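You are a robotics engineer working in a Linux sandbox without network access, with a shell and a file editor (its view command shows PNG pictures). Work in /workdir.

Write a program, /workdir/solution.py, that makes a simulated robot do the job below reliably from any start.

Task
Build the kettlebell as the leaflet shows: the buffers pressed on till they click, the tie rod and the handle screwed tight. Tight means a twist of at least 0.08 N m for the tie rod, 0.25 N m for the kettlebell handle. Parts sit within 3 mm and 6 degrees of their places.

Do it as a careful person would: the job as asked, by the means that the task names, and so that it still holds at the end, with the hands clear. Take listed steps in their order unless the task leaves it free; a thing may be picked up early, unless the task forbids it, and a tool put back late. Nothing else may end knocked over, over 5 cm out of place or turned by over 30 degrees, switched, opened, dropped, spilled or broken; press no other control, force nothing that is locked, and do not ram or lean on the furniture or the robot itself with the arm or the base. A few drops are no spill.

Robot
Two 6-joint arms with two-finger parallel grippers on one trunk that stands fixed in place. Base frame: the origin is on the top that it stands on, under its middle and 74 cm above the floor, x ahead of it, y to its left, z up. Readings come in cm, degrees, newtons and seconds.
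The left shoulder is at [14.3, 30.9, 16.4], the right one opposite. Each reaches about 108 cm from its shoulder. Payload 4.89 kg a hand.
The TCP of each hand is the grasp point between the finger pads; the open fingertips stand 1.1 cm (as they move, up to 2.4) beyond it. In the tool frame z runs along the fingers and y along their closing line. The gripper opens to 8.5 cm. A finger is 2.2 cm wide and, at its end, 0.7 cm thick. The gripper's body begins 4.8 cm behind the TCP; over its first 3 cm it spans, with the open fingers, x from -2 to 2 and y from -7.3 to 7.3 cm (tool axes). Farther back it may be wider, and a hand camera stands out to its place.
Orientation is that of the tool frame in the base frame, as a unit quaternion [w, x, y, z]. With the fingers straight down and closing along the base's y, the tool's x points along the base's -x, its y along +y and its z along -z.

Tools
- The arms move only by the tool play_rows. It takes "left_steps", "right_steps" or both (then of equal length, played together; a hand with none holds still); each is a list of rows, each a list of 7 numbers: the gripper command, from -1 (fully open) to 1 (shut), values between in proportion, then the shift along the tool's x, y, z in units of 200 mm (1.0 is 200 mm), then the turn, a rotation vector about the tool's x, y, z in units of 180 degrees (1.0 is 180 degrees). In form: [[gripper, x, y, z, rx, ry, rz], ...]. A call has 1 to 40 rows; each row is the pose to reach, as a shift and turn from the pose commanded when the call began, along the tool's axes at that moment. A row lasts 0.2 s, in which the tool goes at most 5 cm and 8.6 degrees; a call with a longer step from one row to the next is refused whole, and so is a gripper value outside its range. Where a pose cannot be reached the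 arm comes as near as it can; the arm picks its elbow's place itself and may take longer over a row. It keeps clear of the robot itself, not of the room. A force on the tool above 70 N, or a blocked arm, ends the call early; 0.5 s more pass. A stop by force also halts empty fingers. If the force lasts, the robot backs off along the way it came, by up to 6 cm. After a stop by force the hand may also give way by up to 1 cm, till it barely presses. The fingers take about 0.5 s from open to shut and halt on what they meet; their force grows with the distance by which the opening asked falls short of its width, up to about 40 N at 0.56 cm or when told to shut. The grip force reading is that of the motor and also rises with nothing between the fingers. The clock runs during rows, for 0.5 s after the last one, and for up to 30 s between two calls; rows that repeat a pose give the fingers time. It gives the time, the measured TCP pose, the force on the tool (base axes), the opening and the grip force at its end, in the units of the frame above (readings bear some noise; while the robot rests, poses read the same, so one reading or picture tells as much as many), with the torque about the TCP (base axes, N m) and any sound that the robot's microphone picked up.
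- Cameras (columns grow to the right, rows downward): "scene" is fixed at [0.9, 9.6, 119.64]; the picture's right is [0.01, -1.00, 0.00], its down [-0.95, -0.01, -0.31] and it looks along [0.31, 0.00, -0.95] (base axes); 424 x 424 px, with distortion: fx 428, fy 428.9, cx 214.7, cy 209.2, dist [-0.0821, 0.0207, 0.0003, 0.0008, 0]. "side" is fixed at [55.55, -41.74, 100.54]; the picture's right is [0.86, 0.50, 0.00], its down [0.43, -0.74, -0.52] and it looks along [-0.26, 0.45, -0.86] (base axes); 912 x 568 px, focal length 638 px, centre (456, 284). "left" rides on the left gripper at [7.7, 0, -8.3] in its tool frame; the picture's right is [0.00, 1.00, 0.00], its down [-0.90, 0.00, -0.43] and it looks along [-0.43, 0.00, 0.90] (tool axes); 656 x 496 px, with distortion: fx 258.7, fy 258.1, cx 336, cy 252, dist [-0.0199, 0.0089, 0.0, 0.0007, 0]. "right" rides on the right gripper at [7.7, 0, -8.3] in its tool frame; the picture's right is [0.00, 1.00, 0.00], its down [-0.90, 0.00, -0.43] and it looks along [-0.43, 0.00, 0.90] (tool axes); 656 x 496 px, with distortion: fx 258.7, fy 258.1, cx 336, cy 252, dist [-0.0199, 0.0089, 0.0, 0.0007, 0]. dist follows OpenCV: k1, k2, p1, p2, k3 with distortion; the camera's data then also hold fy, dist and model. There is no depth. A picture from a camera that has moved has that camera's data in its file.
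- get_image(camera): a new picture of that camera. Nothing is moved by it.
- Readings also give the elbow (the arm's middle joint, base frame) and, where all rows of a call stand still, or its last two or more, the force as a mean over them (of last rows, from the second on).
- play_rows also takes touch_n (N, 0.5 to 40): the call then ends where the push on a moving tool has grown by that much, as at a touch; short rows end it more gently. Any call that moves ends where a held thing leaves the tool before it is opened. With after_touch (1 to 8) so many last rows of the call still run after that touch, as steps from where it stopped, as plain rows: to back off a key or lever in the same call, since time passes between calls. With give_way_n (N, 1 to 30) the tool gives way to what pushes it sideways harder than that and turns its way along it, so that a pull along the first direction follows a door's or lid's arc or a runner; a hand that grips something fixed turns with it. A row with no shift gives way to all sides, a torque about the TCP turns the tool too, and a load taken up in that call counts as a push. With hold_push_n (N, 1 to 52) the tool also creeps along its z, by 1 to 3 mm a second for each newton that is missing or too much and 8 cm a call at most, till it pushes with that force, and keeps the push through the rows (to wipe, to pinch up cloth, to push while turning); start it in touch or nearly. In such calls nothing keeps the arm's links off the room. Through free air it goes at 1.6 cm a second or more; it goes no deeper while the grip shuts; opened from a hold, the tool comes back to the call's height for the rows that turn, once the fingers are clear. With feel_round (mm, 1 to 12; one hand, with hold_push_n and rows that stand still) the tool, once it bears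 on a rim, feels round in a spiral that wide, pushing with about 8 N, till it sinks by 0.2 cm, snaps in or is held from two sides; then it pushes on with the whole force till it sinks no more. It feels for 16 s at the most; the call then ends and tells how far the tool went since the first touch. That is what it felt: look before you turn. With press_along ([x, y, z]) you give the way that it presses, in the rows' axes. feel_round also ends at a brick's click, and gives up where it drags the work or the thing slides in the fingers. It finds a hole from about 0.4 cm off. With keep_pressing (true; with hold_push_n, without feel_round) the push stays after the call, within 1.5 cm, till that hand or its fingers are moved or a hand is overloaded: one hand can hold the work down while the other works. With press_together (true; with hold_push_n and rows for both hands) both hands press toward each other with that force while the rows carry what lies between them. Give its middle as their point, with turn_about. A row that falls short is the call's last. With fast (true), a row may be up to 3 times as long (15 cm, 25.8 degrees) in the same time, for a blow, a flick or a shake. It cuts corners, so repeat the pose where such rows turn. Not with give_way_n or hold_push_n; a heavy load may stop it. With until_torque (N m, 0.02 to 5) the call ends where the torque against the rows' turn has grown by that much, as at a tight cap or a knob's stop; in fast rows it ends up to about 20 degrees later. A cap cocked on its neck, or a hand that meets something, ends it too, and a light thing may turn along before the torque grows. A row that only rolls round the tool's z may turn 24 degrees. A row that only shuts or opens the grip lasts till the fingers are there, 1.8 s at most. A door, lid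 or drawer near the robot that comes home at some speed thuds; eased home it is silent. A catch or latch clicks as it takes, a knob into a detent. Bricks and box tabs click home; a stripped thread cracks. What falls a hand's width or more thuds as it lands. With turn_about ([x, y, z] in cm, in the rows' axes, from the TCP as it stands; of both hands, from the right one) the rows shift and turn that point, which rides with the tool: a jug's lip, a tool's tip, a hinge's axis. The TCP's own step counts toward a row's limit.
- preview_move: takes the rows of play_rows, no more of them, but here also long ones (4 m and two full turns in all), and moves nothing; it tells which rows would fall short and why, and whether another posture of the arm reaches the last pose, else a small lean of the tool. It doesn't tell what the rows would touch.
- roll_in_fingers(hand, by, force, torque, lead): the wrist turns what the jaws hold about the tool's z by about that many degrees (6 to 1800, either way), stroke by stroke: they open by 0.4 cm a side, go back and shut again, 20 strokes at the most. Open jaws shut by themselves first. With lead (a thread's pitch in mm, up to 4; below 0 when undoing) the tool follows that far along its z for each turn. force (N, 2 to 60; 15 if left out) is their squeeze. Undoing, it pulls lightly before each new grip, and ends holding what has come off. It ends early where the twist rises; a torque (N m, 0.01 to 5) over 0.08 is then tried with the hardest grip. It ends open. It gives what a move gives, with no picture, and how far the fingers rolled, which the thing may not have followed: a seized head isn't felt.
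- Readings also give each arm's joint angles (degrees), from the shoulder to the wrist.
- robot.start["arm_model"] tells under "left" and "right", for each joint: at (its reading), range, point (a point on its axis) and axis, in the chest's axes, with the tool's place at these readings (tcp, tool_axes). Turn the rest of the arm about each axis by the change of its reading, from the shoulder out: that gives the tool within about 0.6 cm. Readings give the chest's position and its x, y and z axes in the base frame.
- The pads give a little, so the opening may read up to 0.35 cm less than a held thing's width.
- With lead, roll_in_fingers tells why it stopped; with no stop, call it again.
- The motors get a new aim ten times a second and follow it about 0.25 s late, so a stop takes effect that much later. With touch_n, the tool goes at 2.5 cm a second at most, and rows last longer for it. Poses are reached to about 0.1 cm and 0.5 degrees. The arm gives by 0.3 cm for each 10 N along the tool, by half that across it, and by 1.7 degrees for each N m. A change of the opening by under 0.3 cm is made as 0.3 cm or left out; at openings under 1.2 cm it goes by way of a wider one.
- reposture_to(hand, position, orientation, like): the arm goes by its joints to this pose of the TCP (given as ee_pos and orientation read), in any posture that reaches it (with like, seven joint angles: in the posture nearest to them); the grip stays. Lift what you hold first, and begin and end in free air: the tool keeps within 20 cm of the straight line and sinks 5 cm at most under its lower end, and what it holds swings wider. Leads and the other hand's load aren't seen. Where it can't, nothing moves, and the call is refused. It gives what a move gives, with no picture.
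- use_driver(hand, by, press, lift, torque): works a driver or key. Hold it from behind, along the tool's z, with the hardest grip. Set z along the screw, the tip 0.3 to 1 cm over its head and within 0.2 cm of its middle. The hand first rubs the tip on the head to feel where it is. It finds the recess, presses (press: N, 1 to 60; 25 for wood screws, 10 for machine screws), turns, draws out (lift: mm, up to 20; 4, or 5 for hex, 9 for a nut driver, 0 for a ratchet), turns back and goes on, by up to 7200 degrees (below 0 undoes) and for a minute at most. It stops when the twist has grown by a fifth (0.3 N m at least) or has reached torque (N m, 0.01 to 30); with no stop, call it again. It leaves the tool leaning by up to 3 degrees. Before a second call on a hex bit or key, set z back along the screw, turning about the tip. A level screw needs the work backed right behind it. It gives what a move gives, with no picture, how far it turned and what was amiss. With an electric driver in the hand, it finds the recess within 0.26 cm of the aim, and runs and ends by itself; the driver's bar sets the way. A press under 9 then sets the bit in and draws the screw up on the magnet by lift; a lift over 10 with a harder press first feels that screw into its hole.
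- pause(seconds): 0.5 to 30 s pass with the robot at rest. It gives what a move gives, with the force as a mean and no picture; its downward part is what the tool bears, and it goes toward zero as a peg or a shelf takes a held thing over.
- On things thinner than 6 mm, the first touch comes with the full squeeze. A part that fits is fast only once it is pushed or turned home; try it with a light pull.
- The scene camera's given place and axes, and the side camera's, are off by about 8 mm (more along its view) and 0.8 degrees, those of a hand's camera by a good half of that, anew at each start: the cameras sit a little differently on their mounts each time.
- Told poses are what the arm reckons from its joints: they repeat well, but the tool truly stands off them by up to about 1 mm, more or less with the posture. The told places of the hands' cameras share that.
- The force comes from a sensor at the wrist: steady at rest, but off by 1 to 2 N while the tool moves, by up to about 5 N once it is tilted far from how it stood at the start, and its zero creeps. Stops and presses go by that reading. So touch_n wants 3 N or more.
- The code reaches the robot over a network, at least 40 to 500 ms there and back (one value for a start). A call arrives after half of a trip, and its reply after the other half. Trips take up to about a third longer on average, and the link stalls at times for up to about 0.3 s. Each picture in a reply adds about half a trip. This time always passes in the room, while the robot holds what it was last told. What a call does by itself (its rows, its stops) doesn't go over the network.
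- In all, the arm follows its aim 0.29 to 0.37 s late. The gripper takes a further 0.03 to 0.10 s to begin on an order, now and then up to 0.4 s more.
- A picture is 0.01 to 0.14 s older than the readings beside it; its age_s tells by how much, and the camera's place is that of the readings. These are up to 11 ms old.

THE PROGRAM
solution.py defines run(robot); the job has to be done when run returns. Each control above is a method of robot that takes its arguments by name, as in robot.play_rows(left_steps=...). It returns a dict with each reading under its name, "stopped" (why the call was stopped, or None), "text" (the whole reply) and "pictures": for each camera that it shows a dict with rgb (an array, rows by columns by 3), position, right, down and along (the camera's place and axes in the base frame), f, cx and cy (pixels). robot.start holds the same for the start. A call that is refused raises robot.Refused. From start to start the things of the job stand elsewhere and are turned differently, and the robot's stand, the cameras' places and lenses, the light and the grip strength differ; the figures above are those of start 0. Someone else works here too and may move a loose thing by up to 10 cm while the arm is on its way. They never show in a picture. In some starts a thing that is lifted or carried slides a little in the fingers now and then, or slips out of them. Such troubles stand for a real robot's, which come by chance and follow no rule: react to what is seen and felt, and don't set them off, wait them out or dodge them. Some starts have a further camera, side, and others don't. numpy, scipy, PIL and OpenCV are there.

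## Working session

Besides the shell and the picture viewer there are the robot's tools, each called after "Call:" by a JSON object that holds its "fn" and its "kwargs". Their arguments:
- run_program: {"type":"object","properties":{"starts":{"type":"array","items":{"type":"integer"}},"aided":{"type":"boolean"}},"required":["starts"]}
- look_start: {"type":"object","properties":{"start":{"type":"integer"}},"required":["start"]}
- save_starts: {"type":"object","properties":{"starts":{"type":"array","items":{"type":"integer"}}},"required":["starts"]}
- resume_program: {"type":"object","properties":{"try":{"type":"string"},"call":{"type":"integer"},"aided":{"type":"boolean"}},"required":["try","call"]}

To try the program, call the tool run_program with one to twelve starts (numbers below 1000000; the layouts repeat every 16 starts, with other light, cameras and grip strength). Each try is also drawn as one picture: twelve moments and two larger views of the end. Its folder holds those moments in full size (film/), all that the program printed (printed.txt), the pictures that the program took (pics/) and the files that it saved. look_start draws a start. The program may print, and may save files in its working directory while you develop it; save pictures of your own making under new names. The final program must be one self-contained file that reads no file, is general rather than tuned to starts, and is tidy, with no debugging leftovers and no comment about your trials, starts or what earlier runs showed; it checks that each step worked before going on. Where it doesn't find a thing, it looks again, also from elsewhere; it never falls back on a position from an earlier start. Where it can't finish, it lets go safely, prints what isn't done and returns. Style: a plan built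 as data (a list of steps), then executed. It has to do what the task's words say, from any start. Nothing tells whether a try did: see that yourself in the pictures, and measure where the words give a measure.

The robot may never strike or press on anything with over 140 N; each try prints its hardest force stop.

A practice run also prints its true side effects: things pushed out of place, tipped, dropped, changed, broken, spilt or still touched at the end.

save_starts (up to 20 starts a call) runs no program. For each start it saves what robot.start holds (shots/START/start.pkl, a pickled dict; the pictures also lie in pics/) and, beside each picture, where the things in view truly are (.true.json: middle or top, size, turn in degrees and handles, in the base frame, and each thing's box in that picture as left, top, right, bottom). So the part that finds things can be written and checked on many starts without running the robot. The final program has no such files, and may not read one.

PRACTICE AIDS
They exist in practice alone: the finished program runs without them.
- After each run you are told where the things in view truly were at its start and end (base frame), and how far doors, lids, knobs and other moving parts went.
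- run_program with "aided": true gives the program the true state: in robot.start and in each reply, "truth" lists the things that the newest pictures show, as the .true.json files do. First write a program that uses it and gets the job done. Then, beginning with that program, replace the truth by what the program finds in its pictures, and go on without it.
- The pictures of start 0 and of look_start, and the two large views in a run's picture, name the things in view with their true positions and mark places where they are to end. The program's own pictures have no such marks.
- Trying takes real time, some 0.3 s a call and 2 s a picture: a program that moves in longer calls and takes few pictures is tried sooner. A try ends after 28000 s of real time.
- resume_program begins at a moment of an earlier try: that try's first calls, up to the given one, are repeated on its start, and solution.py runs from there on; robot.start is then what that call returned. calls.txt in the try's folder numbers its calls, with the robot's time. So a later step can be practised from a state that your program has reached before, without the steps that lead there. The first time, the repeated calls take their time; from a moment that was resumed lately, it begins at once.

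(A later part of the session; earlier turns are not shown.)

View /workdir/dev/a.png

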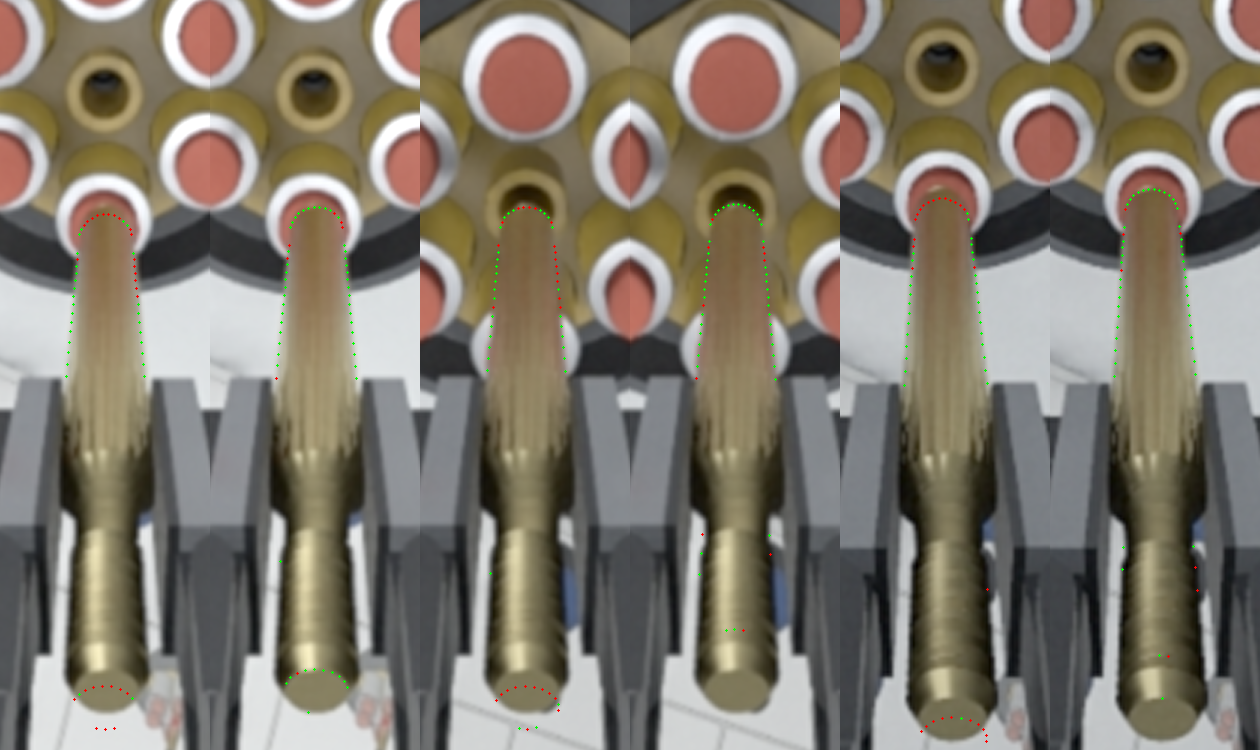

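```bash
cd /workdir && ls && ls dev && wc -l src/*.py && cat mk.sh
```

```text
dev
mk.sh
pics
runs
shots
solution.py
src
start0
_e.py
_res.py
a.png
b.png
c.png
c1.py
dig.py
e1.py
e10.py
e2.py
e3.py
e4.py
e5.py
e6.py
e7.py
e8.py
e9.py
ed.py
f1.txt
f2.txt
fake.py
hands.png
hook.py
kin_check.py
lay.py
lay0.pkl
lay1.pkl
lay10.pkl
lay11.pkl
lay12.pkl
lay13.pkl
lay14.pkl
lay15.pkl
lay2.pkl
lay3.pkl
lay4.pkl
lay5.pkl
lay6.pkl
lay7.pkl
lay8.pkl
lay9.pkl
leaf0.png
lib0.py
m1.py
m10.py
m2.py
m3.py
m4.py
m5.py
m6.py
m7.py
m8.py
m9.py
m9l.npy
m9r.npy
mounts.pkl
o1.txt
o2.txt
off.py
resume.py
rnd.py
s1.py
scenes.png
sides.png
src_v1
sup.py
t1.py
t10.py
t11.py
t12.py
t13.py
t14.py
t15.py
t2.py
t3.py
t4.py
t5.py
t6.py
t7.py
t8.py
t9.py
u1.py
u10.py
u11.py
u12.py
u2.py
u3.py
u4.py
u5.py
u6.py
u7.py
u8.py
u9.py
v1.py
v2.py
v3.py
v4.py
v5.py
v6.py
v7.py
v8.py
v9.py
view.py
vis0.py
x_cfg.py
x_drop.py
  264 src/p1.py
  484 src/p2.py
  276 src/p3.py
  844 src/p4.py
 1868 total
#!/bin/bash
cd /workdir
cat src/p1.py src/p2.py src/p3.py src/p4.py "$@" > solution.py
python3 -c "import ast;ast.parse(open('solution.py').read())"
```

```bash
cd /workdir && cat src/p1.py
```

```text
"""Builds the kettlebell of the leaflet with two arms and their hand cameras.

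Lengths are in cm, angles in degrees, forces in N and torques in N m; places
are in the robot's base frame. A part's own frame has its origin in the middle
of its foot and its z along its axis. The job itself is PLAN, at the end.
"""
import contextlib
import copy
import itertools
import math
import re
from dataclasses import dataclass, replace

import cv2
import numpy as np
from scipy import ndimage
from scipy.spatial.distance import cdist
from scipy.spatial.transform import Rotation

HANDS = ("left", "right")
OTHER = {"left": "right", "right": "left"}
X, Y, Z = np.eye(3)


class Setback(Exception):
    """An attempt failed in a way that allows another one; a place tells where to look again."""

    def __init__(self, reason, place=None):
        super().__init__(reason)
        self.place = place


class NoWay(Setback):
    """A pose was not reached, for want of a free path."""


class Stuck(Exception):
    """The job cannot go on."""


# ---------------------------------------------------------------- geometry

def turn(vector):
    """The matrix of a rotation vector."""
    return Rotation.from_rotvec(np.radians(vector)).as_matrix()


def turn_vector(matrix):
    return np.degrees(Rotation.from_matrix(matrix).as_rotvec())


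def about(axis, angles):
    """The matrices of turns about axis 0, 1 or 2, for any array of angles."""
    a = np.radians(angles)
    i, j = (axis + 1) % 3, (axis + 2) % 3
    m = np.zeros(np.shape(a) + (3, 3))
    m[..., axis, axis] = 1
    m[..., i, i] = m[..., j, j] = np.cos(a)
    m[..., j, i], m[..., i, j] = np.sin(a), -np.sin(a)
    return m


def dot(a, b):
    return np.einsum("...i,...i", a, b)


def length(v):
    return np.sqrt(dot(v, v))


def unit(v):
    return v / (length(v)[..., None] + 1e-9)


def heading(angle):
    """Level unit vectors at these angles from the x axis."""
    return about(2, angle)[..., 0]


def bearing(v):
    return math.degrees(math.atan2(v[1], v[0]))


def wrap(angle, period=360):
    return (angle + period / 2) % period - period / 2


class Pose:
    """A place p and an orientation R; `@` chains poses or maps points."""

    def __init__(self, p=(0, 0, 0), R=np.eye(3)):
        self.p, self.R = np.array(p, float), R

    def __matmul__(self, other):
        if isinstance(other, Pose):
            return Pose(self @ other.p, self.R @ other.R)
        return np.asarray(other) @ self.R.T + self.p

    def inverse(self):
        return Pose(-self.p @ self.R, self.R.T)

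    def shifted(self, by):
        return Pose(self.p + by, self.R)

    def raised(self, by):
        return self.shifted(by * Z)

    def toward(self, other, share):
        spin = turn_vector(self.R.T @ other.R)
        return Pose(self.p + share * (other.p - self.p), self.R @ turn(share * spin))

    def gap(self, other):
        """The distance and the angle to another pose."""
        return length(self.p - other.p), length(turn_vector(self.R.T @ other.R))

    @property
    def yaw(self):
        return bearing(self.R[:, 0])

    @property
    def lean(self):
        """The angle of its z axis from straight up."""
        return math.degrees(math.acos(np.clip(self.R[2, 2], -1, 1)))


def upright(p, yaw=0):
    return Pose(p, about(2, yaw))


def downward(p, yaw=0, tilt=0):
    """A tool pose with the fingers down; a tilt swings them toward the camera's side."""
    return Pose(p, about(2, yaw) @ np.diag([-1., 1, -1]) @ about(1, tilt))


# ---------------------------------------------------------------- the arms

SHOULDER = np.array([6, -42, 16.4])  # of the right arm; the left one is its mirror image
UPPER_ARM, FOREARM, WRIST_SIDE, WRIST_AHEAD, WRIST_TO_TCP = 42.5, 39.2, 13.4, 10, 24.2
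TOOL_AT_ZERO = np.array([[-1., 0, 0], [0, 0, 1], [0, 1, 0]])
MIRROR = {"left": np.array([1., -1, 1]), "right": np.ones(3)}
JOINT_RANGE = np.array([[-165, -90, 10, -60, 15, -170], [165, 108, 157.5, 268, 165, 170]])
FULL_OPENING = 8.5


def joints_for(hand, pose):
    """The joint angles that reach a tool pose with the elbow up, or None."""
    m = MIRROR[hand]
    R = pose.R * np.outer(m, m)
    wrist = pose.p * m - WRIST_TO_TCP * R[:, 2] - SHOULDER
    reach = math.hypot(wrist[0], wrist[1])
    if reach < WRIST_SIDE + 2:
        return None
    q1 = bearing(wrist) - math.degrees(math.asin(WRIST_SIDE / reach))
    R = about(2, -q1) @ R
    q5 = math.degrees(math.acos(np.clip(R[1, 2], -1, 1)))
    pitch = math.atan2(-R[0, 2], -R[2, 2])
    out = math.sqrt(reach ** 2 - WRIST_SIDE ** 2) - WRIST_AHEAD * math.cos(pitch)
    up = wrist[2] + WRIST_AHEAD * math.sin(pitch)
    bend = (out ** 2 + up ** 2 - UPPER_ARM ** 2 - FOREARM ** 2) / (2 * UPPER_ARM * FOREARM)
    if abs(bend) > 1:
        return None
    q3 = math.acos(bend)
    q2 = math.atan2(out, up) - math.atan2(FOREARM * math.sin(q3), UPPER_ARM + FOREARM * bend)
    q4 = wrap(math.degrees(q2 + q3 - pitch) - 104) + 104
    roll = (about(1, math.degrees(pitch)) @ about(0, -q5)).T @ R @ TOOL_AT_ZERO.T
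    q6 = math.degrees(math.atan2(roll[0, 2], roll[0, 0]))
    q = np.array([q1, math.degrees(q2), math.degrees(q3), q4, q5, q6])
    return q if np.all((q > JOINT_RANGE[0]) & (q < JOINT_RANGE[1])) else None


def link_frames(hand, q):
    """Places (n, 5, 3) and axes (n, 5, 3, 3) of the four links and the tool, for n postures."""
    q = np.atleast_2d(q)
    A = about(2, q[:, 0])
    B = A @ about(1, q[:, 1])
    C = B @ about(1, q[:, 2])
    D = C @ about(1, -q[:, 3])
    E = D @ about(0, -q[:, 4]) @ about(1, q[:, 5]) @ TOOL_AT_ZERO
    shoulder = np.tile(SHOULDER, (len(q), 1))
    elbow = shoulder + UPPER_ARM * B[..., 2]
    wrist = elbow + FOREARM * C[..., 2] + WRIST_SIDE * A[..., 1]
    tcp = wrist + WRIST_AHEAD * D[..., 0] + WRIST_TO_TCP * E[..., 2]
    m = MIRROR[hand]
    return (np.stack([shoulder, shoulder, elbow, wrist, tcp], 1) * m,
            np.stack([A, B, C, D, E * m], 1) * m[:, None])


def tool_poses(hand, q):
    places, axes = link_frames(hand, q)
    return [Pose(p, R) for p, R in zip(places[:, 4], axes[:, 4])]


def fingertip(opening):
    """How far the fingertips stand beyond the TCP."""
    return math.sqrt(5.715 ** 2 - (opening / 2 - 0.49) ** 2) - 3.29


# ---------------------------------------------------------------- collision model

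def beads(*rods):
    """Balls (x, y, z, radius) strung along each rod (one end, other end, radius)."""
    balls = []
    for a, b, r in rods:
        count = math.ceil(length(np.subtract(a, b)) / r) + 1
        balls += [[*p, r] for p in np.linspace(a, b, count)]
    return np.array(balls)


LINKS = (
    beads(((0, 0, -16), (0, 0, -13), 7.7), ((0, 0, -9), (0, 0, 2.5), 6.5)),
    beads(((0, 7, 0), (0, 16, 0), 6.5), ((0, 13.8, 6), (0, 13.8, 37), 5.2),
          ((0, 1, 42.5), (0, 16, 42.5), 6.5)),
    beads(((0, 0.7, 6), (0, 0.7, 35), 4.3), ((0, -1.5, 39.2), (0, 9, 39.2), 4.6)),
    beads(((-2, 0, 0), (6, 0, 0), 4.6)),
)
COLUMN, _, FOREARM_END, WRIST = np.cumsum([len(link) for link in LINKS])
NO_BALLS = np.zeros((0, 4))
PALM = beads(((0, 0, -26.5), (0, 0, -9.5), 4.5),
             ((8, -1.2, -9.8), (8, 1.2, -9.8), 2.4), ((5, 0, -12), (5, 0, -12), 2.6),
             ((-5.5, -1.5, -10), (-5.5, 1.5, -10), 3))
MAST = beads(((0, 0, 0), (0, 0, 3), 5.3), ((-12, -1.2, 8.5), (5.5, -1.2, 8.5), 2.7),
             ((-12, 1.2, 8.5), (5.5, 1.2, 8.5), 2.7), ((0, 0, 11), (-15, 0, 70), 3.2),
             ((-15, 0, 72), (-6, 0, 92), 6), ((0, -5, 100), (0, 5, 100), 13))


def finger_balls(opening):
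    """The balls of both fingers in the tool frame, down to the pads' lowest edges."""
    tip, y = fingertip(opening), opening / 2
    rods = [((x, y + 0.3, tip - 0.5), (x, y + 0.3, tip - 1.5), 0.55) for x in (-0.7, 0, 0.7)]
    rods += [((x, y + 0.5, tip - 2.3), (x, y + 0.7, tip - 3.2), 0.85) for x in (-0.5, 0.5)]
    rods += [((0, y + 1.2, tip - 4.9), (0, 4.5 + 0.125 * opening, -6.6), 1.9)]
    one = beads(*rods)
    return np.vstack([one, one * [1, -1, 1, 1]])


def arm_balls(hand, q, on_tool):
    """The balls (n, m, 4) of an arm's links and of what rides on its tool, for n postures."""
    places, axes = link_frames(hand, q)
    groups = []
    for k, balls in enumerate((*LINKS, on_tool)):
        centres = places[:, None, k] + balls[:, :3] @ axes[:, k].transpose(0, 2, 1)
        groups.append(np.dstack([centres, np.broadcast_to(balls[:, 3], centres.shape[:2])]))
    return np.concatenate(groups, axis=1).astype(np.float32)


def ball_gaps(a, b):
    """For each set of balls in a (n, m, 4), its least gap to the balls b (k, 4)."""
    flat = a.reshape(-1, 4)
    gaps = (cdist(flat[:, :3], b[:, :3]) - b[:, 3]).min(axis=1, initial=99) - flat[:, 3]
    return gaps.reshape(a.shape[:2]).min(axis=1)


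@dataclass
class Room:
    """The bench, given by the corner of its two walls, which may lie farther left by the doubt."""
    corner: tuple = (65, 54)
    doubt: float = 18

    def gaps(self, balls):
        """For each set of balls, its gaps to the leaflet, both walls and the bench on the right."""
        x, y, z, r = np.moveaxis(balls - [*self.corner, 0, 0], -1, 0)
        leaflet = np.max([0.86 * (-20.6 - x) + 0.51 * z, z - 26.5, -81 - y, y + 39 - self.doubt], axis=0)
        clutter = np.max([x + 56, y + 125 - self.doubt, z - 32], axis=0)
        return (np.array([leaflet, -x, -y, clutter]) - r).min(axis=-1).T
```

```bash
cd /workdir && cat src/p2.py
```

```text
# ---------------------------------------------------------------- the parts
# An outline maps places of an eye (..., 1, 3) to points on a part's contours,
# their tangents, and whether they face the eye; all in the part's own frame.

SEAT_RING = 4.1
SEATS = SEAT_RING * heading(np.arange(0, 360, 60))


def edge(points, tangents, face, wall, graze=0.07):
    """A sharp edge between a face and a wall; left out where the wall shows as a mere sliver."""
    def outline(eye):
        ray = unit(eye - points)
        to_face, to_wall = dot(ray, face), dot(ray, wall)
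        return points + 0 * ray, tangents + 0 * ray, (to_face * to_wall < 0) | (to_wall > graze)
    return outline


def rim(radius, z, face=1, wall=1, count=None, graze=0.07):
    """The edge of a face that looks up (1) or down (-1), at an outer (1) or inner (-1) wall."""
    out = heading(np.linspace(0, 360, count or round(14 + 7 * radius), endpoint=False))
    return edge(radius * out + z * Z, np.cross(Z, out), face * Z, wall * out, graze)


def hexagon(radius, z, face=1, wall=1):
    """The same for the rounded hexagon that runs at this distance round the six seats."""
    angles, shares = [-15, 0, 15] + [30] * 7, np.r_[0, 0, 0, np.linspace(0, 1, 7)][:, None]
    out = np.vstack([heading(np.add(angles, 60 * k)) for k in range(6)])
    spine = np.vstack([SEATS[k - 1] + shares * (SEATS[k] - SEATS[k - 1]) for k in (1, 2, 3, 4, 5, 0)])
    return edge(spine + radius * out + z * Z, np.cross(Z, out), face * Z, wall * out)


def streak(a, b, count):
    """A straight line that shows from all sides."""
    return edge(np.linspace(a, b, count), unit(np.subtract(b, a)), Z, -Z)


def bar(points, radius):
    """Both silhouettes of a round bar along these points."""
    tangents = np.tile(unit(np.gradient(points, axis=0)), (2, 1))
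    sides = np.repeat([[1], [-1]], len(points), axis=0)
    points = np.tile(points, (2, 1))

    def outline(eye):
        ray = eye - points
        ray = ray - tangents * dot(ray, tangents)[..., None]
        sine = (radius / length(ray)[..., None]).clip(max=1)
        out = sine * unit(ray) + sides * np.sqrt(1 - sine ** 2) * np.cross(tangents, unit(ray))
        return points + radius * out, tangents + 0 * ray, sine[..., 0] < 0.8
    return outline


def barrel(radius, low, high, count):
    return bar(np.linspace(low * Z, high * Z, count), radius)


def dome(radius, centre, low, high):
    """The silhouette of a ball, between two heights."""
    cosines, sines, _ = heading(np.arange(0, 360, 4)).T[..., None]

    def outline(eye):
        ray = eye - centre * Z
        sine = (radius / length(ray)[..., None]).clip(max=1)
        u = unit(np.cross(ray, X))
        v = np.cross(unit(ray), u)
        out = sine * unit(ray) + np.sqrt(1 - sine ** 2) * (cosines * u + sines * v)
        points = centre * Z + radius * out
        return points, cosines * v - sines * u, (points[..., 2] > low) & (points[..., 2] < high)
    return outline


def screened(z, clear, inner):
    """What shows of an outline past the plane at height z. The test `clear` is given the eye's
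    height over that plane and the radius at which each line of sight crosses it."""
    def outline(eye):
        points, tangents, seen = inner(eye)
        crossing = points + (eye - points) * (z - points[..., 2:]) / (eye[..., 2:] - points[..., 2:])
        return points, tangents, seen & clear(eye[..., 2] - z, length(crossing[..., :2]))
    return outline


def moved(inner, by):
    def outline(eye):
        points, tangents, seen = inner(eye - by)
        return points + by, tangents, seen
    return outline


def joined(*outlines):
    def outline(eye):
        points, tangents, seen = zip(*(part(eye) for part in outlines))
        return np.concatenate(points, -2), np.concatenate(tangents, -2), np.concatenate(seen, -1)
    return outline


def handle_loop(count):
    """The middle line of the handle's bar, a trapezium with round corners, from boss to boss."""
    slant = 12.44
    corners = (((3.53, 0, 3.74), 2.06, -90, -slant), ((3.21, 0, 6.74), 3.01, -slant, 90))
    half = np.vstack([(2.6, 0, 1.68), *(centre + radius * heading(np.linspace(a, b, 12))[:, [0, 2, 1]]
                                        for centre, radius, a, b in corners)])
    line = np.vstack([half, half[::-1] * [-1, 1, 1]])
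    run = np.r_[0, np.cumsum(length(np.diff(line, axis=0)))]
    return np.transpose([np.interp(np.linspace(0, run[-1], count), run, c) for c in line.T])


def red(r, g, b, white):
    return r > 1.6 * np.maximum(g, b) + 5


def yellow(r, g, b, white):
    return (g > 1.3 * b + 3) & (r > 0.95 * g) & (r < 1.5 * g)


def blue(r, g, b, white):
    return (b > 1.7 * r + 5) & (b > 1.3 * g)


def dark(r, g, b, white):
    return np.maximum(r, b) < 0.55 * white


def any_colour(r, g, b, white):
    return g >= 0


def grey(r, g, b, white):
    return (np.abs(r - b) < 0.25 * g) & (g > 0.25 * white)


@dataclass(eq=False)
class Kind:
    name: str
    outline: object
    tint: object          # tells the pixels that have its colour
    core: np.ndarray      # points inside it
    body: np.ndarray      # balls that cover it
    radius: float         # it stays within this of its z axis
    rests: tuple          # how it can rest, best first, each with the turn that brings it round
    telltale: object = None   # the outline that tells its two ends apart
    sheen: object = None      # lines across which its brightness changes, which show best when it lies

    @property
    def middle(self):
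        return self.core.mean(axis=0)

    @property
    def flip(self):
        """The move that swaps its ends."""
        return Pose(2 * self.middle, about(0, 180))

    def shines(self, pose):
        return self.sheen is not None and 45 < pose.lean < 135


@dataclass(eq=False)
class Thing:
    """A part; its pose is in the frame of the robot, the tool that holds it or the base it is in."""
    kind: Kind
    pose: Pose

    @property
    def middle(self):
        return self.pose @ self.kind.middle

    @property
    def balls(self):
        return placed(self.kind.body, self.pose)


def placed(balls, pose):
    return np.c_[pose @ balls[:, :3], balls[:, 3]]


def lying(pitch, z):
    return Pose(z * Z, about(0, pitch))


def girdle(radius, z, size, count):
    return np.c_[radius * heading(np.arange(count) * 360 / count) + z * Z, np.full(count, size)]


HOLE = rim(1.77, 2.8, wall=-1, count=18)
TUBE_TOP = joined(rim(1.285, 5.6), rim(0.83, 5.6, wall=-1))
WEIGHT_TOP = joined(rim(1.68, 6.85), rim(0.57, 7.42, count=12))
BUFFER_TOP = rim(1.155, 1.14, count=30, graze=1)
BOWL = joined(rim(8.18, 6.6, graze=0.35), dome(8.18, 6.6, 1, 6.6), rim(7.66, 6.6, wall=-1))
SOCKET = screened(6.6, lambda over, radius: radius < 7.5,
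                  joined(hexagon(2.17, 4.4, wall=-1), rim(0.5, 2.4, wall=-1)))
PIN = screened(6.85, lambda over, radius: (over > 0) | (radius > 1.8),
               joined(barrel(0.57, 7, 7.3, 3), rim(0.57, 7.42, count=16, graze=1)))
PIN_HOLE = screened(-2, lambda over, radius: over < 0, rim(0.62, 0, face=-1, wall=-1))
ROD_TIP = joined(barrel(0.475, 14.2, 15.7, 5), rim(0.35, 16.15, count=22))
BENCH = joined(streak((0, -118.5, 0), (-80, -118.5, 0), 30), streak((0, -118.5, 0), (0, 0, 0), 40),
               streak((0, 0, 0), (-80, 0, 0), 30), streak((-80, -118.5, 0), (-80, 0, 0), 30),
               streak((-20.6, -80.8, 0), (-20.6, -39, 0), 20))

BASE = Kind(
    "base",
    joined(BOWL, SOCKET),
    dark, girdle(5.5, 5, 0, 8)[:, :3], np.vstack([girdle(7.45, 5.85, 0.95, 40), girdle(5.6, 3.4, 2, 16)]),
    8.2, ((Pose(), 60),))
CARRIER = Kind(
    "carrier",
    joined(hexagon(2.09, 2.8), hexagon(2.05, 0, face=-1), TUBE_TOP, *(moved(HOLE, seat) for seat in SEATS)),
    yellow, girdle(1.9, 2.5, 0, 6)[:, :3],
    np.vstack([girdle(4.6, 1.5, 1.9, 12), beads(((0, 0, 1.5), (0, 0, 4.5), 1.5))]), 6.2, ((Pose(), 60),))
WEIGHT = Kind(
    "weight",
    joined(WEIGHT_TOP, barrel(1.69, 0.6, 6.4, 9), rim(1.67, 0.03, face=-1)),
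    grey, np.array([2 * Z, 4.88 * Z]), beads(((0, 0, 1.5), (0, 0, 5.8), 1.85)), 1.7,
    ((Pose(), 0), (lying(90, 1.69), 180)), PIN,
    joined(*(barrel(radius, 0.9, 6, 6) for radius in (0.3, 0.75, 1.2))))
BUFFER = Kind(
    "buffer",
    joined(BUFFER_TOP, rim(1.16, 0.05, face=-1, count=30, graze=1), barrel(1.19, 0.4, 0.8, 2)),
    red, np.array([0.59 * Z]), girdle(0.5, 0.6, 0.8, 5), 1.2,
    ((Pose(), 0), (lying(90, 1.19), 180)), PIN_HOLE)
ROD = Kind(
    "tie rod",
    joined(barrel(0.75, 2.5, 12.3, 22), rim(0.75, 1.27, face=-1, count=30), ROD_TIP),
    yellow, np.array([5.5 * Z, 8.4 * Z]), beads(((0, 0, 0.9), (0, 0, 15.4), 0.85)), 0.75,
    ((Pose(), 0), (lying(90, 0.75), 180)), ROD_TIP)
SHELL = Kind(
    "shell",
    joined(dome(8.14, 0.74, 1.0, 8.0), rim(2.167, 9.85), rim(0.54, 9.85, wall=-1)),
    blue, girdle(4.5, 5, 0, 6)[:, :3],
    np.vstack([girdle(4.3, 3.2, 3.8, 8), [[0, 0, 5, 4], [0, 0, 8, 2.6]]]), 8.2, ((Pose(), 0),))
HANDLE = Kind(
    "handle",
    joined(bar(handle_loop(56), 1.277), barrel(2.03, 0.2, 0.4, 2), rim(2.03, 0, face=-1), rim(2.03, 2.96)),
    dark, handle_loop(12), np.vstack([np.c_[handle_loop(24), np.full(24, 1.4)], [0, 0, 1.5, 2.3]]), 8.1,
    ((lying(96.4, 2.4), 360), (Pose(), 180)))


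# ---------------------------------------------------------------- seeing

def grain(image):
    """How sure an edge is near each pixel, as a vector at twice its normal's angle."""
    image = cv2.GaussianBlur(image, (0, 0), 0.7)
    gx, gy = (cv2.Sobel(image, -1, *order, scale=1 / 8) for order in ((1, 0), (0, 1)))
    xx, yy, xy = dot(gx, gx), dot(gy, gy), dot(gx, gy)
    return cv2.GaussianBlur(np.dstack([xx - yy, 2 * xy]) / (xx + yy + 4)[..., None], (0, 0), 1.3)


class View:
    """A picture of a hand camera, with the tools' poses and a coarse depth map of what hides things."""
    CELL = 4

    def __init__(self, picture, hand, tools, mounts):
        self.hand, self.tools, self.mounts = hand, tools, mounts
        self.image = cv2.GaussianBlur(picture["rgb"].astype(np.float32), (0, 0), 0.6)
        self.grain = grain(self.image)
        self.focus = np.array([picture["f"], picture.get("fy", picture["f"])])
        self.centre = np.array([picture["cx"], picture["cy"]])
        self.lens = np.array(picture.get("dist", np.zeros(5)))
        self.size = np.array(self.image.shape[1::-1])
        self.white = np.percentile(self.image[::8, ::8, 1], 85)
        cells = np.mgrid[:self.size[1] // self.CELL + 1, :self.size[0] // self.CELL + 1][::-1]
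        flat = ((np.dstack(cells) + 0.5) * self.CELL - self.centre) / self.focus
        self.rays = unit(np.dstack([flat, np.ones(flat.shape[:2])])).astype(np.float32)
        self.depth = np.full(flat.shape[:2], np.inf)

    def behind(self, balls):
        """The same view, with whatever lies behind these balls counted as hidden."""
        centres, radii = self.camera.inverse() @ balls[:, :3], balls[:, 3]
        ahead = centres[:, 2] > np.maximum(radii, 0.5 * length(centres) - radii)
        along = self.rays @ centres[ahead].T.astype(np.float32)
        hit = along > np.sqrt(dot(centres, centres)[ahead] - radii[ahead] ** 2)
        view = copy.copy(self)
        view.depth = np.minimum(self.depth, np.where(hit, along, np.inf).min(axis=-1, initial=np.inf))
        return view

    @property
    def camera(self):
        return self.tools[self.hand] @ self.mounts[self.hand]

    def project(self, points):
        """Pixels of points in the camera's frame, and whether they are in plain view."""
        flat = (points[..., :2] / points[..., 2:].clip(1)).clip(-3, 3)
        x, y, square = flat[..., :1], flat[..., 1:], dot(flat, flat)[..., None]
        k1, k2, p1, p2, k3 = self.lens
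        flat = flat * (1 + square * (k1 + square * (k2 + square * k3)) + 2 * p1 * y + 2 * p2 * x)
        pixels = (flat + square * [p2, p1]) * self.focus + self.centre
        inside = np.all((pixels > 4) & (pixels < self.size - 5), axis=-1) & (points[..., 2] > 1)
        return pixels, inside & (self.pick(self.depth, pixels / self.CELL - 0.5) > length(points))

    @staticmethod
    def pick(image, pixels):
        column, row = np.moveaxis(np.rint(pixels).astype(int), -1, 0)
        return image[row.clip(0, image.shape[0] - 1), column.clip(0, image.shape[1] - 1)]

    def trace(self, outline, pose, camera=None):
        """Pixels, normals and visibility of an outline; the pose may have many places."""
        camera = camera or self.camera
        eye = ((camera.p - pose.p) @ pose.R)[..., None, :]
        points, tangents, seen = outline(eye)
        R = pose.R.T @ camera.R
        points, tangents = (points - eye) @ R, tangents @ R
        pixels, clear = self.project(points)
        along = tangents[..., :2] * points[..., 2:] - points[..., :2] * tangents[..., 2:]
        return pixels, unit(along)[..., ::-1] * [1, -1], seen & clear

    def tinted(self, tint):
        return tint(*np.moveaxis(self.image, -1, 0), self.white)

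    def shows(self, tint, point):
        """Whether the picture has this colour at a point."""
        return tint(*self.pick(self.image, self.project(self.camera.inverse() @ point)[0]), self.white)

    def edges(self, pixels, normals, span):
        """Offsets along the normals to the best edges within a span, and whether there is one."""
        offsets = np.arange(-span - 1.5, span + 1.6, 0.25)
        line = pixels[:, None] + offsets[:, None] * normals[:, None]
        side = normals[:, None, ::-1] * [1, -1]
        profile = sum(cv2.remap(self.image, (line + k * side).astype(np.float32), None, cv2.INTER_LINEAR,
                                borderMode=cv2.BORDER_REPLICATE) for k in (-1, 0, 1)) / 3
        slope = 4 * length(ndimage.gaussian_filter1d(profile, 2, axis=1, order=1))
        before, here, after = slope[:, 5:-7], slope[:, 6:-6], slope[:, 7:-5]
        merit = here * ((here > before) & (here >= after)) / (1 + (1.5 * offsets[6:-6] / span) ** 2)
        best = np.arange(len(pixels)), merit.argmax(axis=1)
        shift = (after - before)[best] / np.maximum((2 * here - before - after)[best], 1e-6) / 8
        return offsets[6:-6][best[1]] + shift.clip(-0.2, 0.2), (merit[best] > 0) & (here[best] > 2)


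def nudged(pose, x):
    """A pose shifted by x[:3] and turned by x[3:], about its own origin."""
    return Pose(pose.p + x[:3], turn(x[3:6]) @ pose.R)


def adjust(views, trace, spread, spans):
    """Finds the numbers x, each 0 give or take its spread, for which trace(view, x) lies on
    the pictures' edges. Also gives, for each view, the points seen and those on an edge."""
    spread = np.array(spread, float)
    x, steps = np.zeros(len(spread)), np.diag(spread)[spread > 0]
    for span in spans:
        misses, slopes, counts = [], [], []
        for view in views:
            pixels, normals, seen = trace(view, x)
            offsets, found = view.edges(pixels, normals, span)
            use = seen & found
            misses.append(offsets[use])
            slopes.append(np.transpose([1e3 * dot(trace(view, x + step / 1e3)[0] - pixels, normals)[use]
                                        for step in steps]))
            counts.append((seen.sum(), (use & (np.abs(offsets) < 0.8)).sum()))
        miss, slope = np.concatenate(misses), np.vstack(slopes)
        scaled, move = x[spread > 0] / spread[spread > 0], np.zeros(len(steps))
        for _ in range(10):
            weighted = slope.T / (0.3 + (span / 5) ** 2) / (1 + ((miss - slope @ move) * 5 / span) ** 2)
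            move = np.linalg.solve(weighted @ slope + np.eye(len(steps)), weighted @ miss - scaled)
        x = x + move @ steps
    return x, np.array(counts)


def support(counts):
    """The share of an outline's points that lie on edges; few points count for less."""
    seen, matched = counts.sum(axis=0)
    return matched / (seen + 8)


def fit(views, outline, pose, spread, spans=(5, 3, 2, 1.5)):
    """The pose near a guess that puts an outline on the pictures' edges, and its support."""
    x, counts = adjust(views, lambda view, x: view.trace(outline, nudged(pose, x)), spread, spans)
    return nudged(pose, x), support(counts)


def right_way_round(views, kind, pose):
    """The pose as it is, or with the part's ends swapped where its telltale shows so."""
    def evidence(candidate):
        _, counts = adjust(views, lambda view, x: view.trace(kind.telltale, nudged(candidate, x)),
                           (0.05, 0.05, 0, 0, 0, 0), (2, 1.5))
        return counts[:, 1].sum() - 0.6 * counts[:, 0].sum()

    if kind.telltale is None or (pose.lean < 10 and kind is not BUFFER):
        return pose
    swapped = pose @ kind.flip
    return swapped if evidence(swapped) > evidence(pose) + 1 else pose


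def likeness(views, outline, middle, places, R):
    """How well an outline, at each of many places, runs along edges."""
    total, count = np.zeros((2, len(places)))
    for view in views:
        shown = np.flatnonzero(view.project(view.camera.inverse() @ (places + R @ middle))[1])
        for some in np.array_split(shown, len(shown) // 2000 + 1):
            pixels, normals, seen = view.trace(outline, Pose(places[some], R))
            nx, ny = np.moveaxis(normals, -1, 0)
            cosine, sine = np.moveaxis(view.pick(view.grain, pixels), -1, 0)
            total[some] += dot(cosine * (nx * nx - ny * ny) + sine * 2 * nx * ny, seen)
            count[some] += seen.sum(axis=-1)
    return total / (count + 20)


def table_grid(low, high, cell):
    return np.dstack(np.meshgrid(*map(np.arange, low, high, (cell, cell)), 0, indexing="ij"))


def settle(views, kind, guess, spread, thorough):
    """The best pose near a guess, and how sure that is; if thorough, from many starts round it."""
    starts = [0 * Z, *(0.7 * heading(np.arange(0, 360, 60))), *(1.3 * heading(np.arange(30, 390, 30)))]
    best = guess, 0
    for start in starts if thorough else starts[:1]:
        pose, sure = fit(views, kind.outline, guess.shifted(start), spread)
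        if kind.shines(pose):
            sure *= min(1, 2.2 * likeness(views, kind.sheen, kind.middle, pose.p[None], pose.R)[0])
        if sure > best[1] + 0.04:
            best = pose, sure
        if sure > (0.65 if kind.shines(pose) else 0.45) or best[1] < 0.12:
            break
    return best


def guesses(views, kind, rest, period, low, high):
    """Rough poses in which a kind may rest between two corners, each after its score.
    Its colour narrows down the places and turns; among these its outline decides."""
    cell, margin = 0.5, 20
    grid = table_grid(np.subtract(low, margin * cell), np.add(high, margin * cell), cell)
    grid = grid + (rest @ kind.middle) * Z
    hits, looks = np.zeros((2, *grid.shape[:2]))
    for view in views:
        pixels, seen = view.project(view.camera.inverse() @ grid)
        hits += seen & view.pick(view.tinted(kind.tint), pixels)
        looks += seen
    hull = hits / (looks + 0.1)
    if kind.tint is dark:
        hull += 0.25 - ndimage.uniform_filter(hull, 61).clip(0.25)
    outline = joined(kind.outline, kind.sheen) if kind.shines(rest) else kind.outline
    places = grid[margin:-margin, margin:-margin]
    best, turns = np.zeros((2, *places.shape[:2]))
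    for yaw in np.arange(0, max(period, 1), 7.5 if kind.radius > 2 or kind is ROD else 15):
        R = about(2, yaw) @ rest.R
        cells = np.rint((kind.core - kind.middle) @ R[:2].T / cell).astype(int) + margin
        gate = np.mean([hull[i:i + len(best), j:j + best.shape[1]] for i, j in cells], axis=0) > 0.7
        score = np.zeros(best.shape)
        score[gate] = likeness(views, outline, kind.middle, places[gate] - R @ kind.middle, R)
        turns[score > best], best = yaw, np.maximum(best, score)
    for peak in map(tuple, np.argwhere((best > 0.08) & (best == ndimage.maximum_filter(best, 7)))):
        R = about(2, turns[peak]) @ rest.R
        yield best[peak], Pose(places[peak] - R @ kind.middle, R)


def leading(scored, count):
    return [pose for _, pose in sorted(scored, key=lambda each: -each[0])[:count]]


def search(views, kind, low, high, tries, rests=slice(None)):
    """Poses of a kind on the table, in some or all of its rests, each with how sure it is."""
    return [settle(views, kind, guess, (1, 1, 0, 0, 0, 8 * bool(period)), kind.shines(guess))
            for rest, period in kind.rests[rests]
            for guess in leading(guesses(views, kind, rest, period, low, high), tries)]


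def search_aloft(views, kind, low, high, pitches, possible):
    """The same for a part that has fallen on other things, and so may be at any height and pitch."""
    kind, found = replace(kind, tint=any_colour) if kind is WEIGHT else kind, []
    for pitch in pitches:
        R, period = about(0, pitch), 360 if pitch % 90 else 180 if pitch else kind.rests[0][1]
        rests = [Pose(z * Z - R @ kind.middle, R) for z in np.arange(2, 12, 1.2 if pitch else 0.6)]
        scored = [each for rest in rests for each in guesses(views, kind, rest, period, low, high)]
        starts = []
        for guess in leading(scored, None):
            if possible(Thing(kind, guess)) and all(guess.gap(start)[0] > 1.5 for start in starts):
                starts.append(guess)
        found += [settle(views, kind, guess, (1, 1, 1, 10, 10, 8 * bool(period)), bool(pitch))
                  for guess in starts[:4]]
    return found


def bench_corner(views):
    places = table_grid((56, 46), (82, 80), 0.5).reshape(-1, 3)
    score = likeness(views, BENCH, np.array([-40, -60, 0]), places, np.eye(3))
    return places[score.argmax(), :2] if score.max() > 0.25 else None


def calibrated(views, mount, outline, pose):
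    """The mount of a camera, and the pose of an upright thing that it saw from many sides."""
    def trace(view, x):
        camera = view.tools[view.hand] @ nudged(mount, x[6:])
        return view.trace(outline, nudged(pose, x), camera=camera)

    spread = (1, 1, 0, 0, 0, 5, 0.5, 0.5, 0.5, 0.6, 0.6, 0.6)
    x, counts = adjust(views, trace, spread, (12, 8, 6, 4, 3, 2, 1.5, 1.5))
    return nudged(mount, x[6:]), nudged(pose, x), counts
```

```bash
cd /workdir && cat src/p3.py
```

```text
# ---------------------------------------------------------------- driving the arms

ROW_SHIFT, ROW_TURN, ROWS_PER_CALL = 4.5, 8.0, 20
POSE_NOISE = np.diag([0.04] * 3 + [math.radians(0.22)] * 3) ** 2


class Arms:
    """Plays poses as rows. Rows count from the commanded pose, which no reading tells,
    so a Kalman filter keeps track of it (the aim)."""

    def __init__(self, robot):
        self.robot, self.reading = robot, robot.start
        self.aim, self.doubt, self.clicks = {}, {}, 0
        self.grip = {hand: 1 - 2 * min(self.opening(hand) / FULL_OPENING, 1) for hand in HANDS}
        for hand in HANDS:
            self.reset_aim(hand)

    def pose(self, hand):
        w, *xyz = self.reading[hand + "_orientation"]
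        return Pose(self.reading[hand + "_ee_pos"], Rotation.from_quat([*xyz, w]).as_matrix())

    def joints(self, hand):
        return np.delete(self.reading[hand + "_joint angles"], 2)

    def opening(self, hand):
        return self.reading[hand + "_width"]

    def force(self, hand):
        return np.array(self.reading[hand + "_force"])

    def torque(self, hand):
        return np.array(self.reading[hand + "_torque"])

    def reset_aim(self, hand):
        self.aim[hand], self.doubt[hand] = self.pose(hand), 2 * POSE_NOISE

    def advance_aim(self, hand, target, free):
        carry = np.eye(6)
        carry[:3, 3:] = np.cross(np.eye(3), target.p - self.aim[hand].p).T
        doubt = carry @ self.doubt[hand] @ carry.T + 0.02 * POSE_NOISE
        if free:
            seen = self.pose(hand)
            miss = np.r_[seen.p - target.p, np.radians(turn_vector(seen.R @ target.R.T))]
            gain = doubt @ np.linalg.inv(doubt + POSE_NOISE)
            fix, doubt = gain @ miss, doubt - gain @ doubt
            target = Pose(target.p + fix[:3], turn(np.degrees(fix[3:])) @ target.R)
        self.aim[hand], self.doubt[hand] = target, doubt

    def rows(self, hand, poses):
        steps = (self.aim[hand].inverse() @ pose for pose in poses)
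        return {hand + "_steps": [[self.grip[hand], *np.r_[step.p / 20, turn_vector(step.R) / 180].tolist()]
                                  for step in steps]}

    def reaches(self, hand, poses):
        return not poses or "fall short" not in self.robot.preview_move(**self.rows(hand, poses))["text"]

    def play(self, hand, poses, free=True, **options):
        """One call; `free` says that the tool touches nothing. Returns why it stopped, or None."""
        self.reading = self.robot.play_rows(**self.rows(hand, poses), **options)
        start, stopped = self.aim[hand], self.reading["stopped"]
        self.clicks += bool(re.search(r"heard.*(snap|click)", self.reading["text"]))
        if stopped and "left the tool" in stopped:
            self.reset_aim(hand)
            raise Setback("the part slipped out of the fingers")
        distance, angle = self.pose(hand).gap(poses[-1])
        if stopped and "row's line" in stopped:
            way = poses[-1].p - start.p
            share = (self.pose(hand).p - start.p) @ way / max(way @ way, 1e-6)
            self.advance_aim(hand, start.toward(poses[-1], share), free=False)
        elif stopped or "hold_push_n" in options or "give_way_n" in options:
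            self.reset_aim(hand)
        elif free and (distance > 0.8 or angle > 2.5):
            self.reset_aim(hand)
            raise NoWay("the arm fell short")
        else:
            self.advance_aim(hand, poses[-1], free)
        return stopped

    def follow(self, hand, poses, **options):
        calls = math.ceil(len(poses) / ROWS_PER_CALL)
        for k in range(calls):
            stopped = self.play(hand, poses[k * len(poses) // calls:(k + 1) * len(poses) // calls],
                                **options)
            if stopped:
                return stopped
        return None

    def line(self, hand, target, step=ROW_SHIFT, **options):
        distance, angle = self.aim[hand].gap(target)
        count = max(1, math.ceil(max(distance / step, angle / ROW_TURN)))
        poses = [self.aim[hand].toward(target, k / count) for k in range(1, count + 1)]
        return self.follow(hand, poses + [target], **options)

    def move(self, hand, target, step=ROW_SHIFT, **options):
        """A line that has to be played to its end."""
        if self.line(hand, target, step, **options):
            raise Setback("the hand met something", self.pose(hand).p)

    def rise(self, hand, by):
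        self.move(hand, self.aim[hand].raised(by), step=2.5)

    def jaws(self, hand, opening):
        """Opens the fingers to this width; 0 grips."""
        self.grip[hand] = 1 - 2 * opening / FULL_OPENING
        self.play(hand, [self.aim[hand]] * 2, free=False)

    def roll(self, hand, **options):
        """Rolls what is between the fingers; returns how far, and whether it has come tight."""
        self.reading = self.robot.roll_in_fingers(hand=hand, **options)
        self.reset_aim(hand)
        return abs(self.reading.get("fingers rolled", 0)), "rose to the torque" in self.reading["text"]


def joint_line(a, b, step=4):
    return np.linspace(a, b, max(2, math.ceil(np.abs(b - a).max() / step) + 1))


def refuges():
    """Postures in which an idle arm can wait, with its hand high."""
    shapes = ((-35, 115, 80), (-15, 95, 80), (5, 75, 80), (25, 55, 80), (0, 50, 50), (10, 25, 125))
    return np.array([[q1, q2, q3, q4, 90, 0] for q1 in range(-75, 91, 15) for q2, q3, q4 in shapes], float)


@dataclass
class Way:
    """Tool poses that are free to go through, how good that way is, and what it is for."""
    hand: str
    poses: list
    merit: float
    purpose: object


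def best_of(ways):
    return sorted(filter(None, ways), key=lambda way: -way.merit)[:40]


class Mover:
    """Finds and plays free paths, and has the other arm make way."""
    ARM_GAP, ROOM_GAP, THING_GAP, CLOSE_GAP, HIGH_FLOOR = 1.5, 1.0, 2.0, 0.4, 18.0

    def __init__(self, arms, obstacles):
        self.arms, self.obstacles = arms, obstacles
        self.room, self.floor = Room(), self.HIGH_FLOOR
        self.load = {hand: NO_BALLS for hand in HANDS}
        self.refuges = refuges()
        self.fixed = {hand: np.vstack([MAST, self.balls(OTHER[hand], np.zeros(6))[0, :COLUMN]])
                      for hand in HANDS}

    def balls(self, hand, q, opening=None):
        """An arm as it is now, or empty with this opening."""
        load = self.load[hand] if opening is None else NO_BALLS
        return arm_balls(hand, q, np.vstack([PALM, finger_balls(opening or self.arms.opening(hand)), load]))

    def standing(self, hand):
        return self.balls(hand, self.arms.joints(hand))[0]

    def slack(self, hand, q, opening=None, ignore=()):
        """For each posture, the spare room toward the robot, the room's bounds, the things and the
        floor of travel. Given an opening, it is that of a hand at work close to things."""
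        balls = self.balls(hand, q, opening)
        moving = balls[:, COLUMN:]
        own = balls[:, WRIST + 2:, None] - balls[:, None, :FOREARM_END - 5] * [1, 1, 1, -1]
        robot = np.minimum((length(own[..., :3]) - own[..., 3]).min(axis=(1, 2)),
                           ball_gaps(moving, self.fixed[hand]))
        things = ball_gaps(moving, self.obstacles(ignore)) - (self.CLOSE_GAP if opening else self.THING_GAP)
        height = (balls[..., 2] - balls[..., 3])[:, FOREARM_END:].min(axis=1)
        return np.c_[robot - self.ARM_GAP, self.room.gaps(moving) - self.ROOM_GAP, things,
                     20 * height if opening else height - self.floor]

    def way(self, hand, poses, opening=None, ignore=(), cost=0, purpose=None, snug=False):
        """The way through these poses, the better the roomier and nearer it is; None unless free.
        A snug way may all but graze the things."""
        postures = [joints_for(hand, pose) for pose in poses]
        if any(q is None for q in postures) or np.abs(np.diff(postures, axis=0)).max(initial=0) > 120:
            return None
        slack = self.slack(hand, np.array(postures), opening, ignore).min(axis=0)
        slack[-2] += snug * (self.CLOSE_GAP - 0.1)
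        trip = np.abs(postures[0] - self.arms.joints(hand))
        merit = slack.clip(max=2.5).sum() - trip.max() / 150 - trip[1] / 100 - cost
        return Way(hand, poses, merit, purpose) if slack.min() >= 0 else None

    def paths(self, hand, a, b):
        """Joint paths from a to b: straight, then over raised or drawn-in postures."""
        ends = tool_poses(hand, np.array([a, b]))
        yield joint_line(a, b)
        for rise in (3, 7, 12, 18, 26):
            top = max(end.p[2] for end in ends) + rise - 3
            vias = [joints_for(hand, end.raised(max(0, top - end.p[2]))) for end in ends]
            if all(via is not None for via in vias):
                middle = (vias[0] + vias[1]) / 2
                for bow in (0, 15, -15, 30, -30):
                    stops = [a, vias[0], middle + bow * np.array([0, 1, -1, 0, 0, 0]), vias[1], b]
                    yield np.vstack([joint_line(p, q)[:-1] for p, q in zip(stops, stops[1:])
                                     if np.abs(p - q).max() > 0.01] + [b])
        for via in self.refuges[np.argsort(np.abs(self.refuges - (a + b) / 2)[:, :3].sum(axis=1))]:
            via = np.r_[via[:5], (a[5] + b[5]) / 2]
            yield np.vstack([joint_line(a, via)[:-1], joint_line(via, b)])

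    def route(self, hand, goal, avoid=None):
        """A free joint path to the goal, or None. No part of it is tighter than its ends."""
        start = self.arms.joints(hand)
        ends = self.slack(hand, np.array([start, goal]))
        least = ends.min(axis=0).clip(max=0) - 0.3
        least[-2] = max(least[-2], -self.THING_GAP - 0.3)
        if ends[1, :-2].min() < -0.5:
            return None
        if avoid is not None and ball_gaps(self.balls(hand, goal), avoid)[0] < self.ARM_GAP:
            return None
        for path in self.paths(hand, start, goal):
            if np.any((path < JOINT_RANGE[0] - 3) | (path > JOINT_RANGE[1] + 3)):
                continue
            if np.all(self.slack(hand, path) >= least):
                gaps = [9] if avoid is None else ball_gaps(self.balls(hand, path), avoid)
                if min(gaps) >= min(self.ARM_GAP, gaps[0] - 0.3):
                    return path
        return None

    def hiding_places(self, hand, postures):
        """The postures of the other arm that keep out of these, nearest first."""
        other = OTHER[hand]
        here = self.arms.joints(other)
        swept = self.balls(hand, postures).reshape(-1, 4)
        swept = swept[swept[:, 3] > 1]
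        places = self.refuges[self.slack(other, self.refuges).min(axis=1) > 1]
        places[:, 5] = here[5]
        places = np.vstack([here, places[np.argsort(np.abs(places - here)[:, :4].sum(axis=1))]])
        balls = self.balls(other, places)
        gaps = ball_gaps(balls[:, COLUMN:][:, balls[0, COLUMN:, 3] > 1], swept)
        wanted = min(5, gaps.max() - 0.3)
        return places[gaps >= max(wanted, self.ARM_GAP)]

    def make_way(self, hand, postures):
        other = OTHER[hand]
        for place in self.hiding_places(hand, postures)[:6]:
            if np.allclose(place, self.arms.joints(other)):
                return
            path = self.route(other, place, avoid=self.standing(hand))
            if path is not None:
                return self.drive(other, path)
        raise NoWay("the other arm cannot make way")

    def drive(self, hand, path):
        fine = np.vstack([joint_line(p, q, 0.4)[1:] for p, q in zip(path, path[1:])])
        poses = tool_poses(hand, fine)
        rows, last = [], self.arms.aim[hand]
        for pose, after in zip(poses, poses[1:]):
            distance, angle = last.gap(after)
            if distance > ROW_SHIFT or angle > ROW_TURN:
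                rows.append(last := pose)
        if self.arms.follow(hand, rows + [poses[-1]] * 2):
            raise Setback("the arm met something", self.arms.pose(hand).p)

    def travel(self, hand, target, then=(), past=False):
        """Takes the tool to a pose. The other arm makes way, for the poses in `then` too,
        unless it is to be passed where it stands."""
        postures = [joints_for(hand, pose) for pose in (target, *then)]
        avoid = self.standing(OTHER[hand]) if past else None
        path = None if any(q is None for q in postures) else self.route(hand, postures[0], avoid)
        if path is None:
            raise NoWay("there is no free way")
        if not past:
            self.make_way(hand, np.vstack([path[min(3, len(path) - 1)::2], *postures]))
        self.drive(hand, path)

    def enter(self, ways, past=False):
        """Travels to the start of the best way that can be got to, and returns that way or None."""
        for way in best_of(ways):
            try:
                self.travel(way.hand, way.poses[0], way.poses[1:], past)
                if self.arms.reaches(way.hand, way.poses[1:]):
                    return way
            except NoWay:
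                continue
        return None
```

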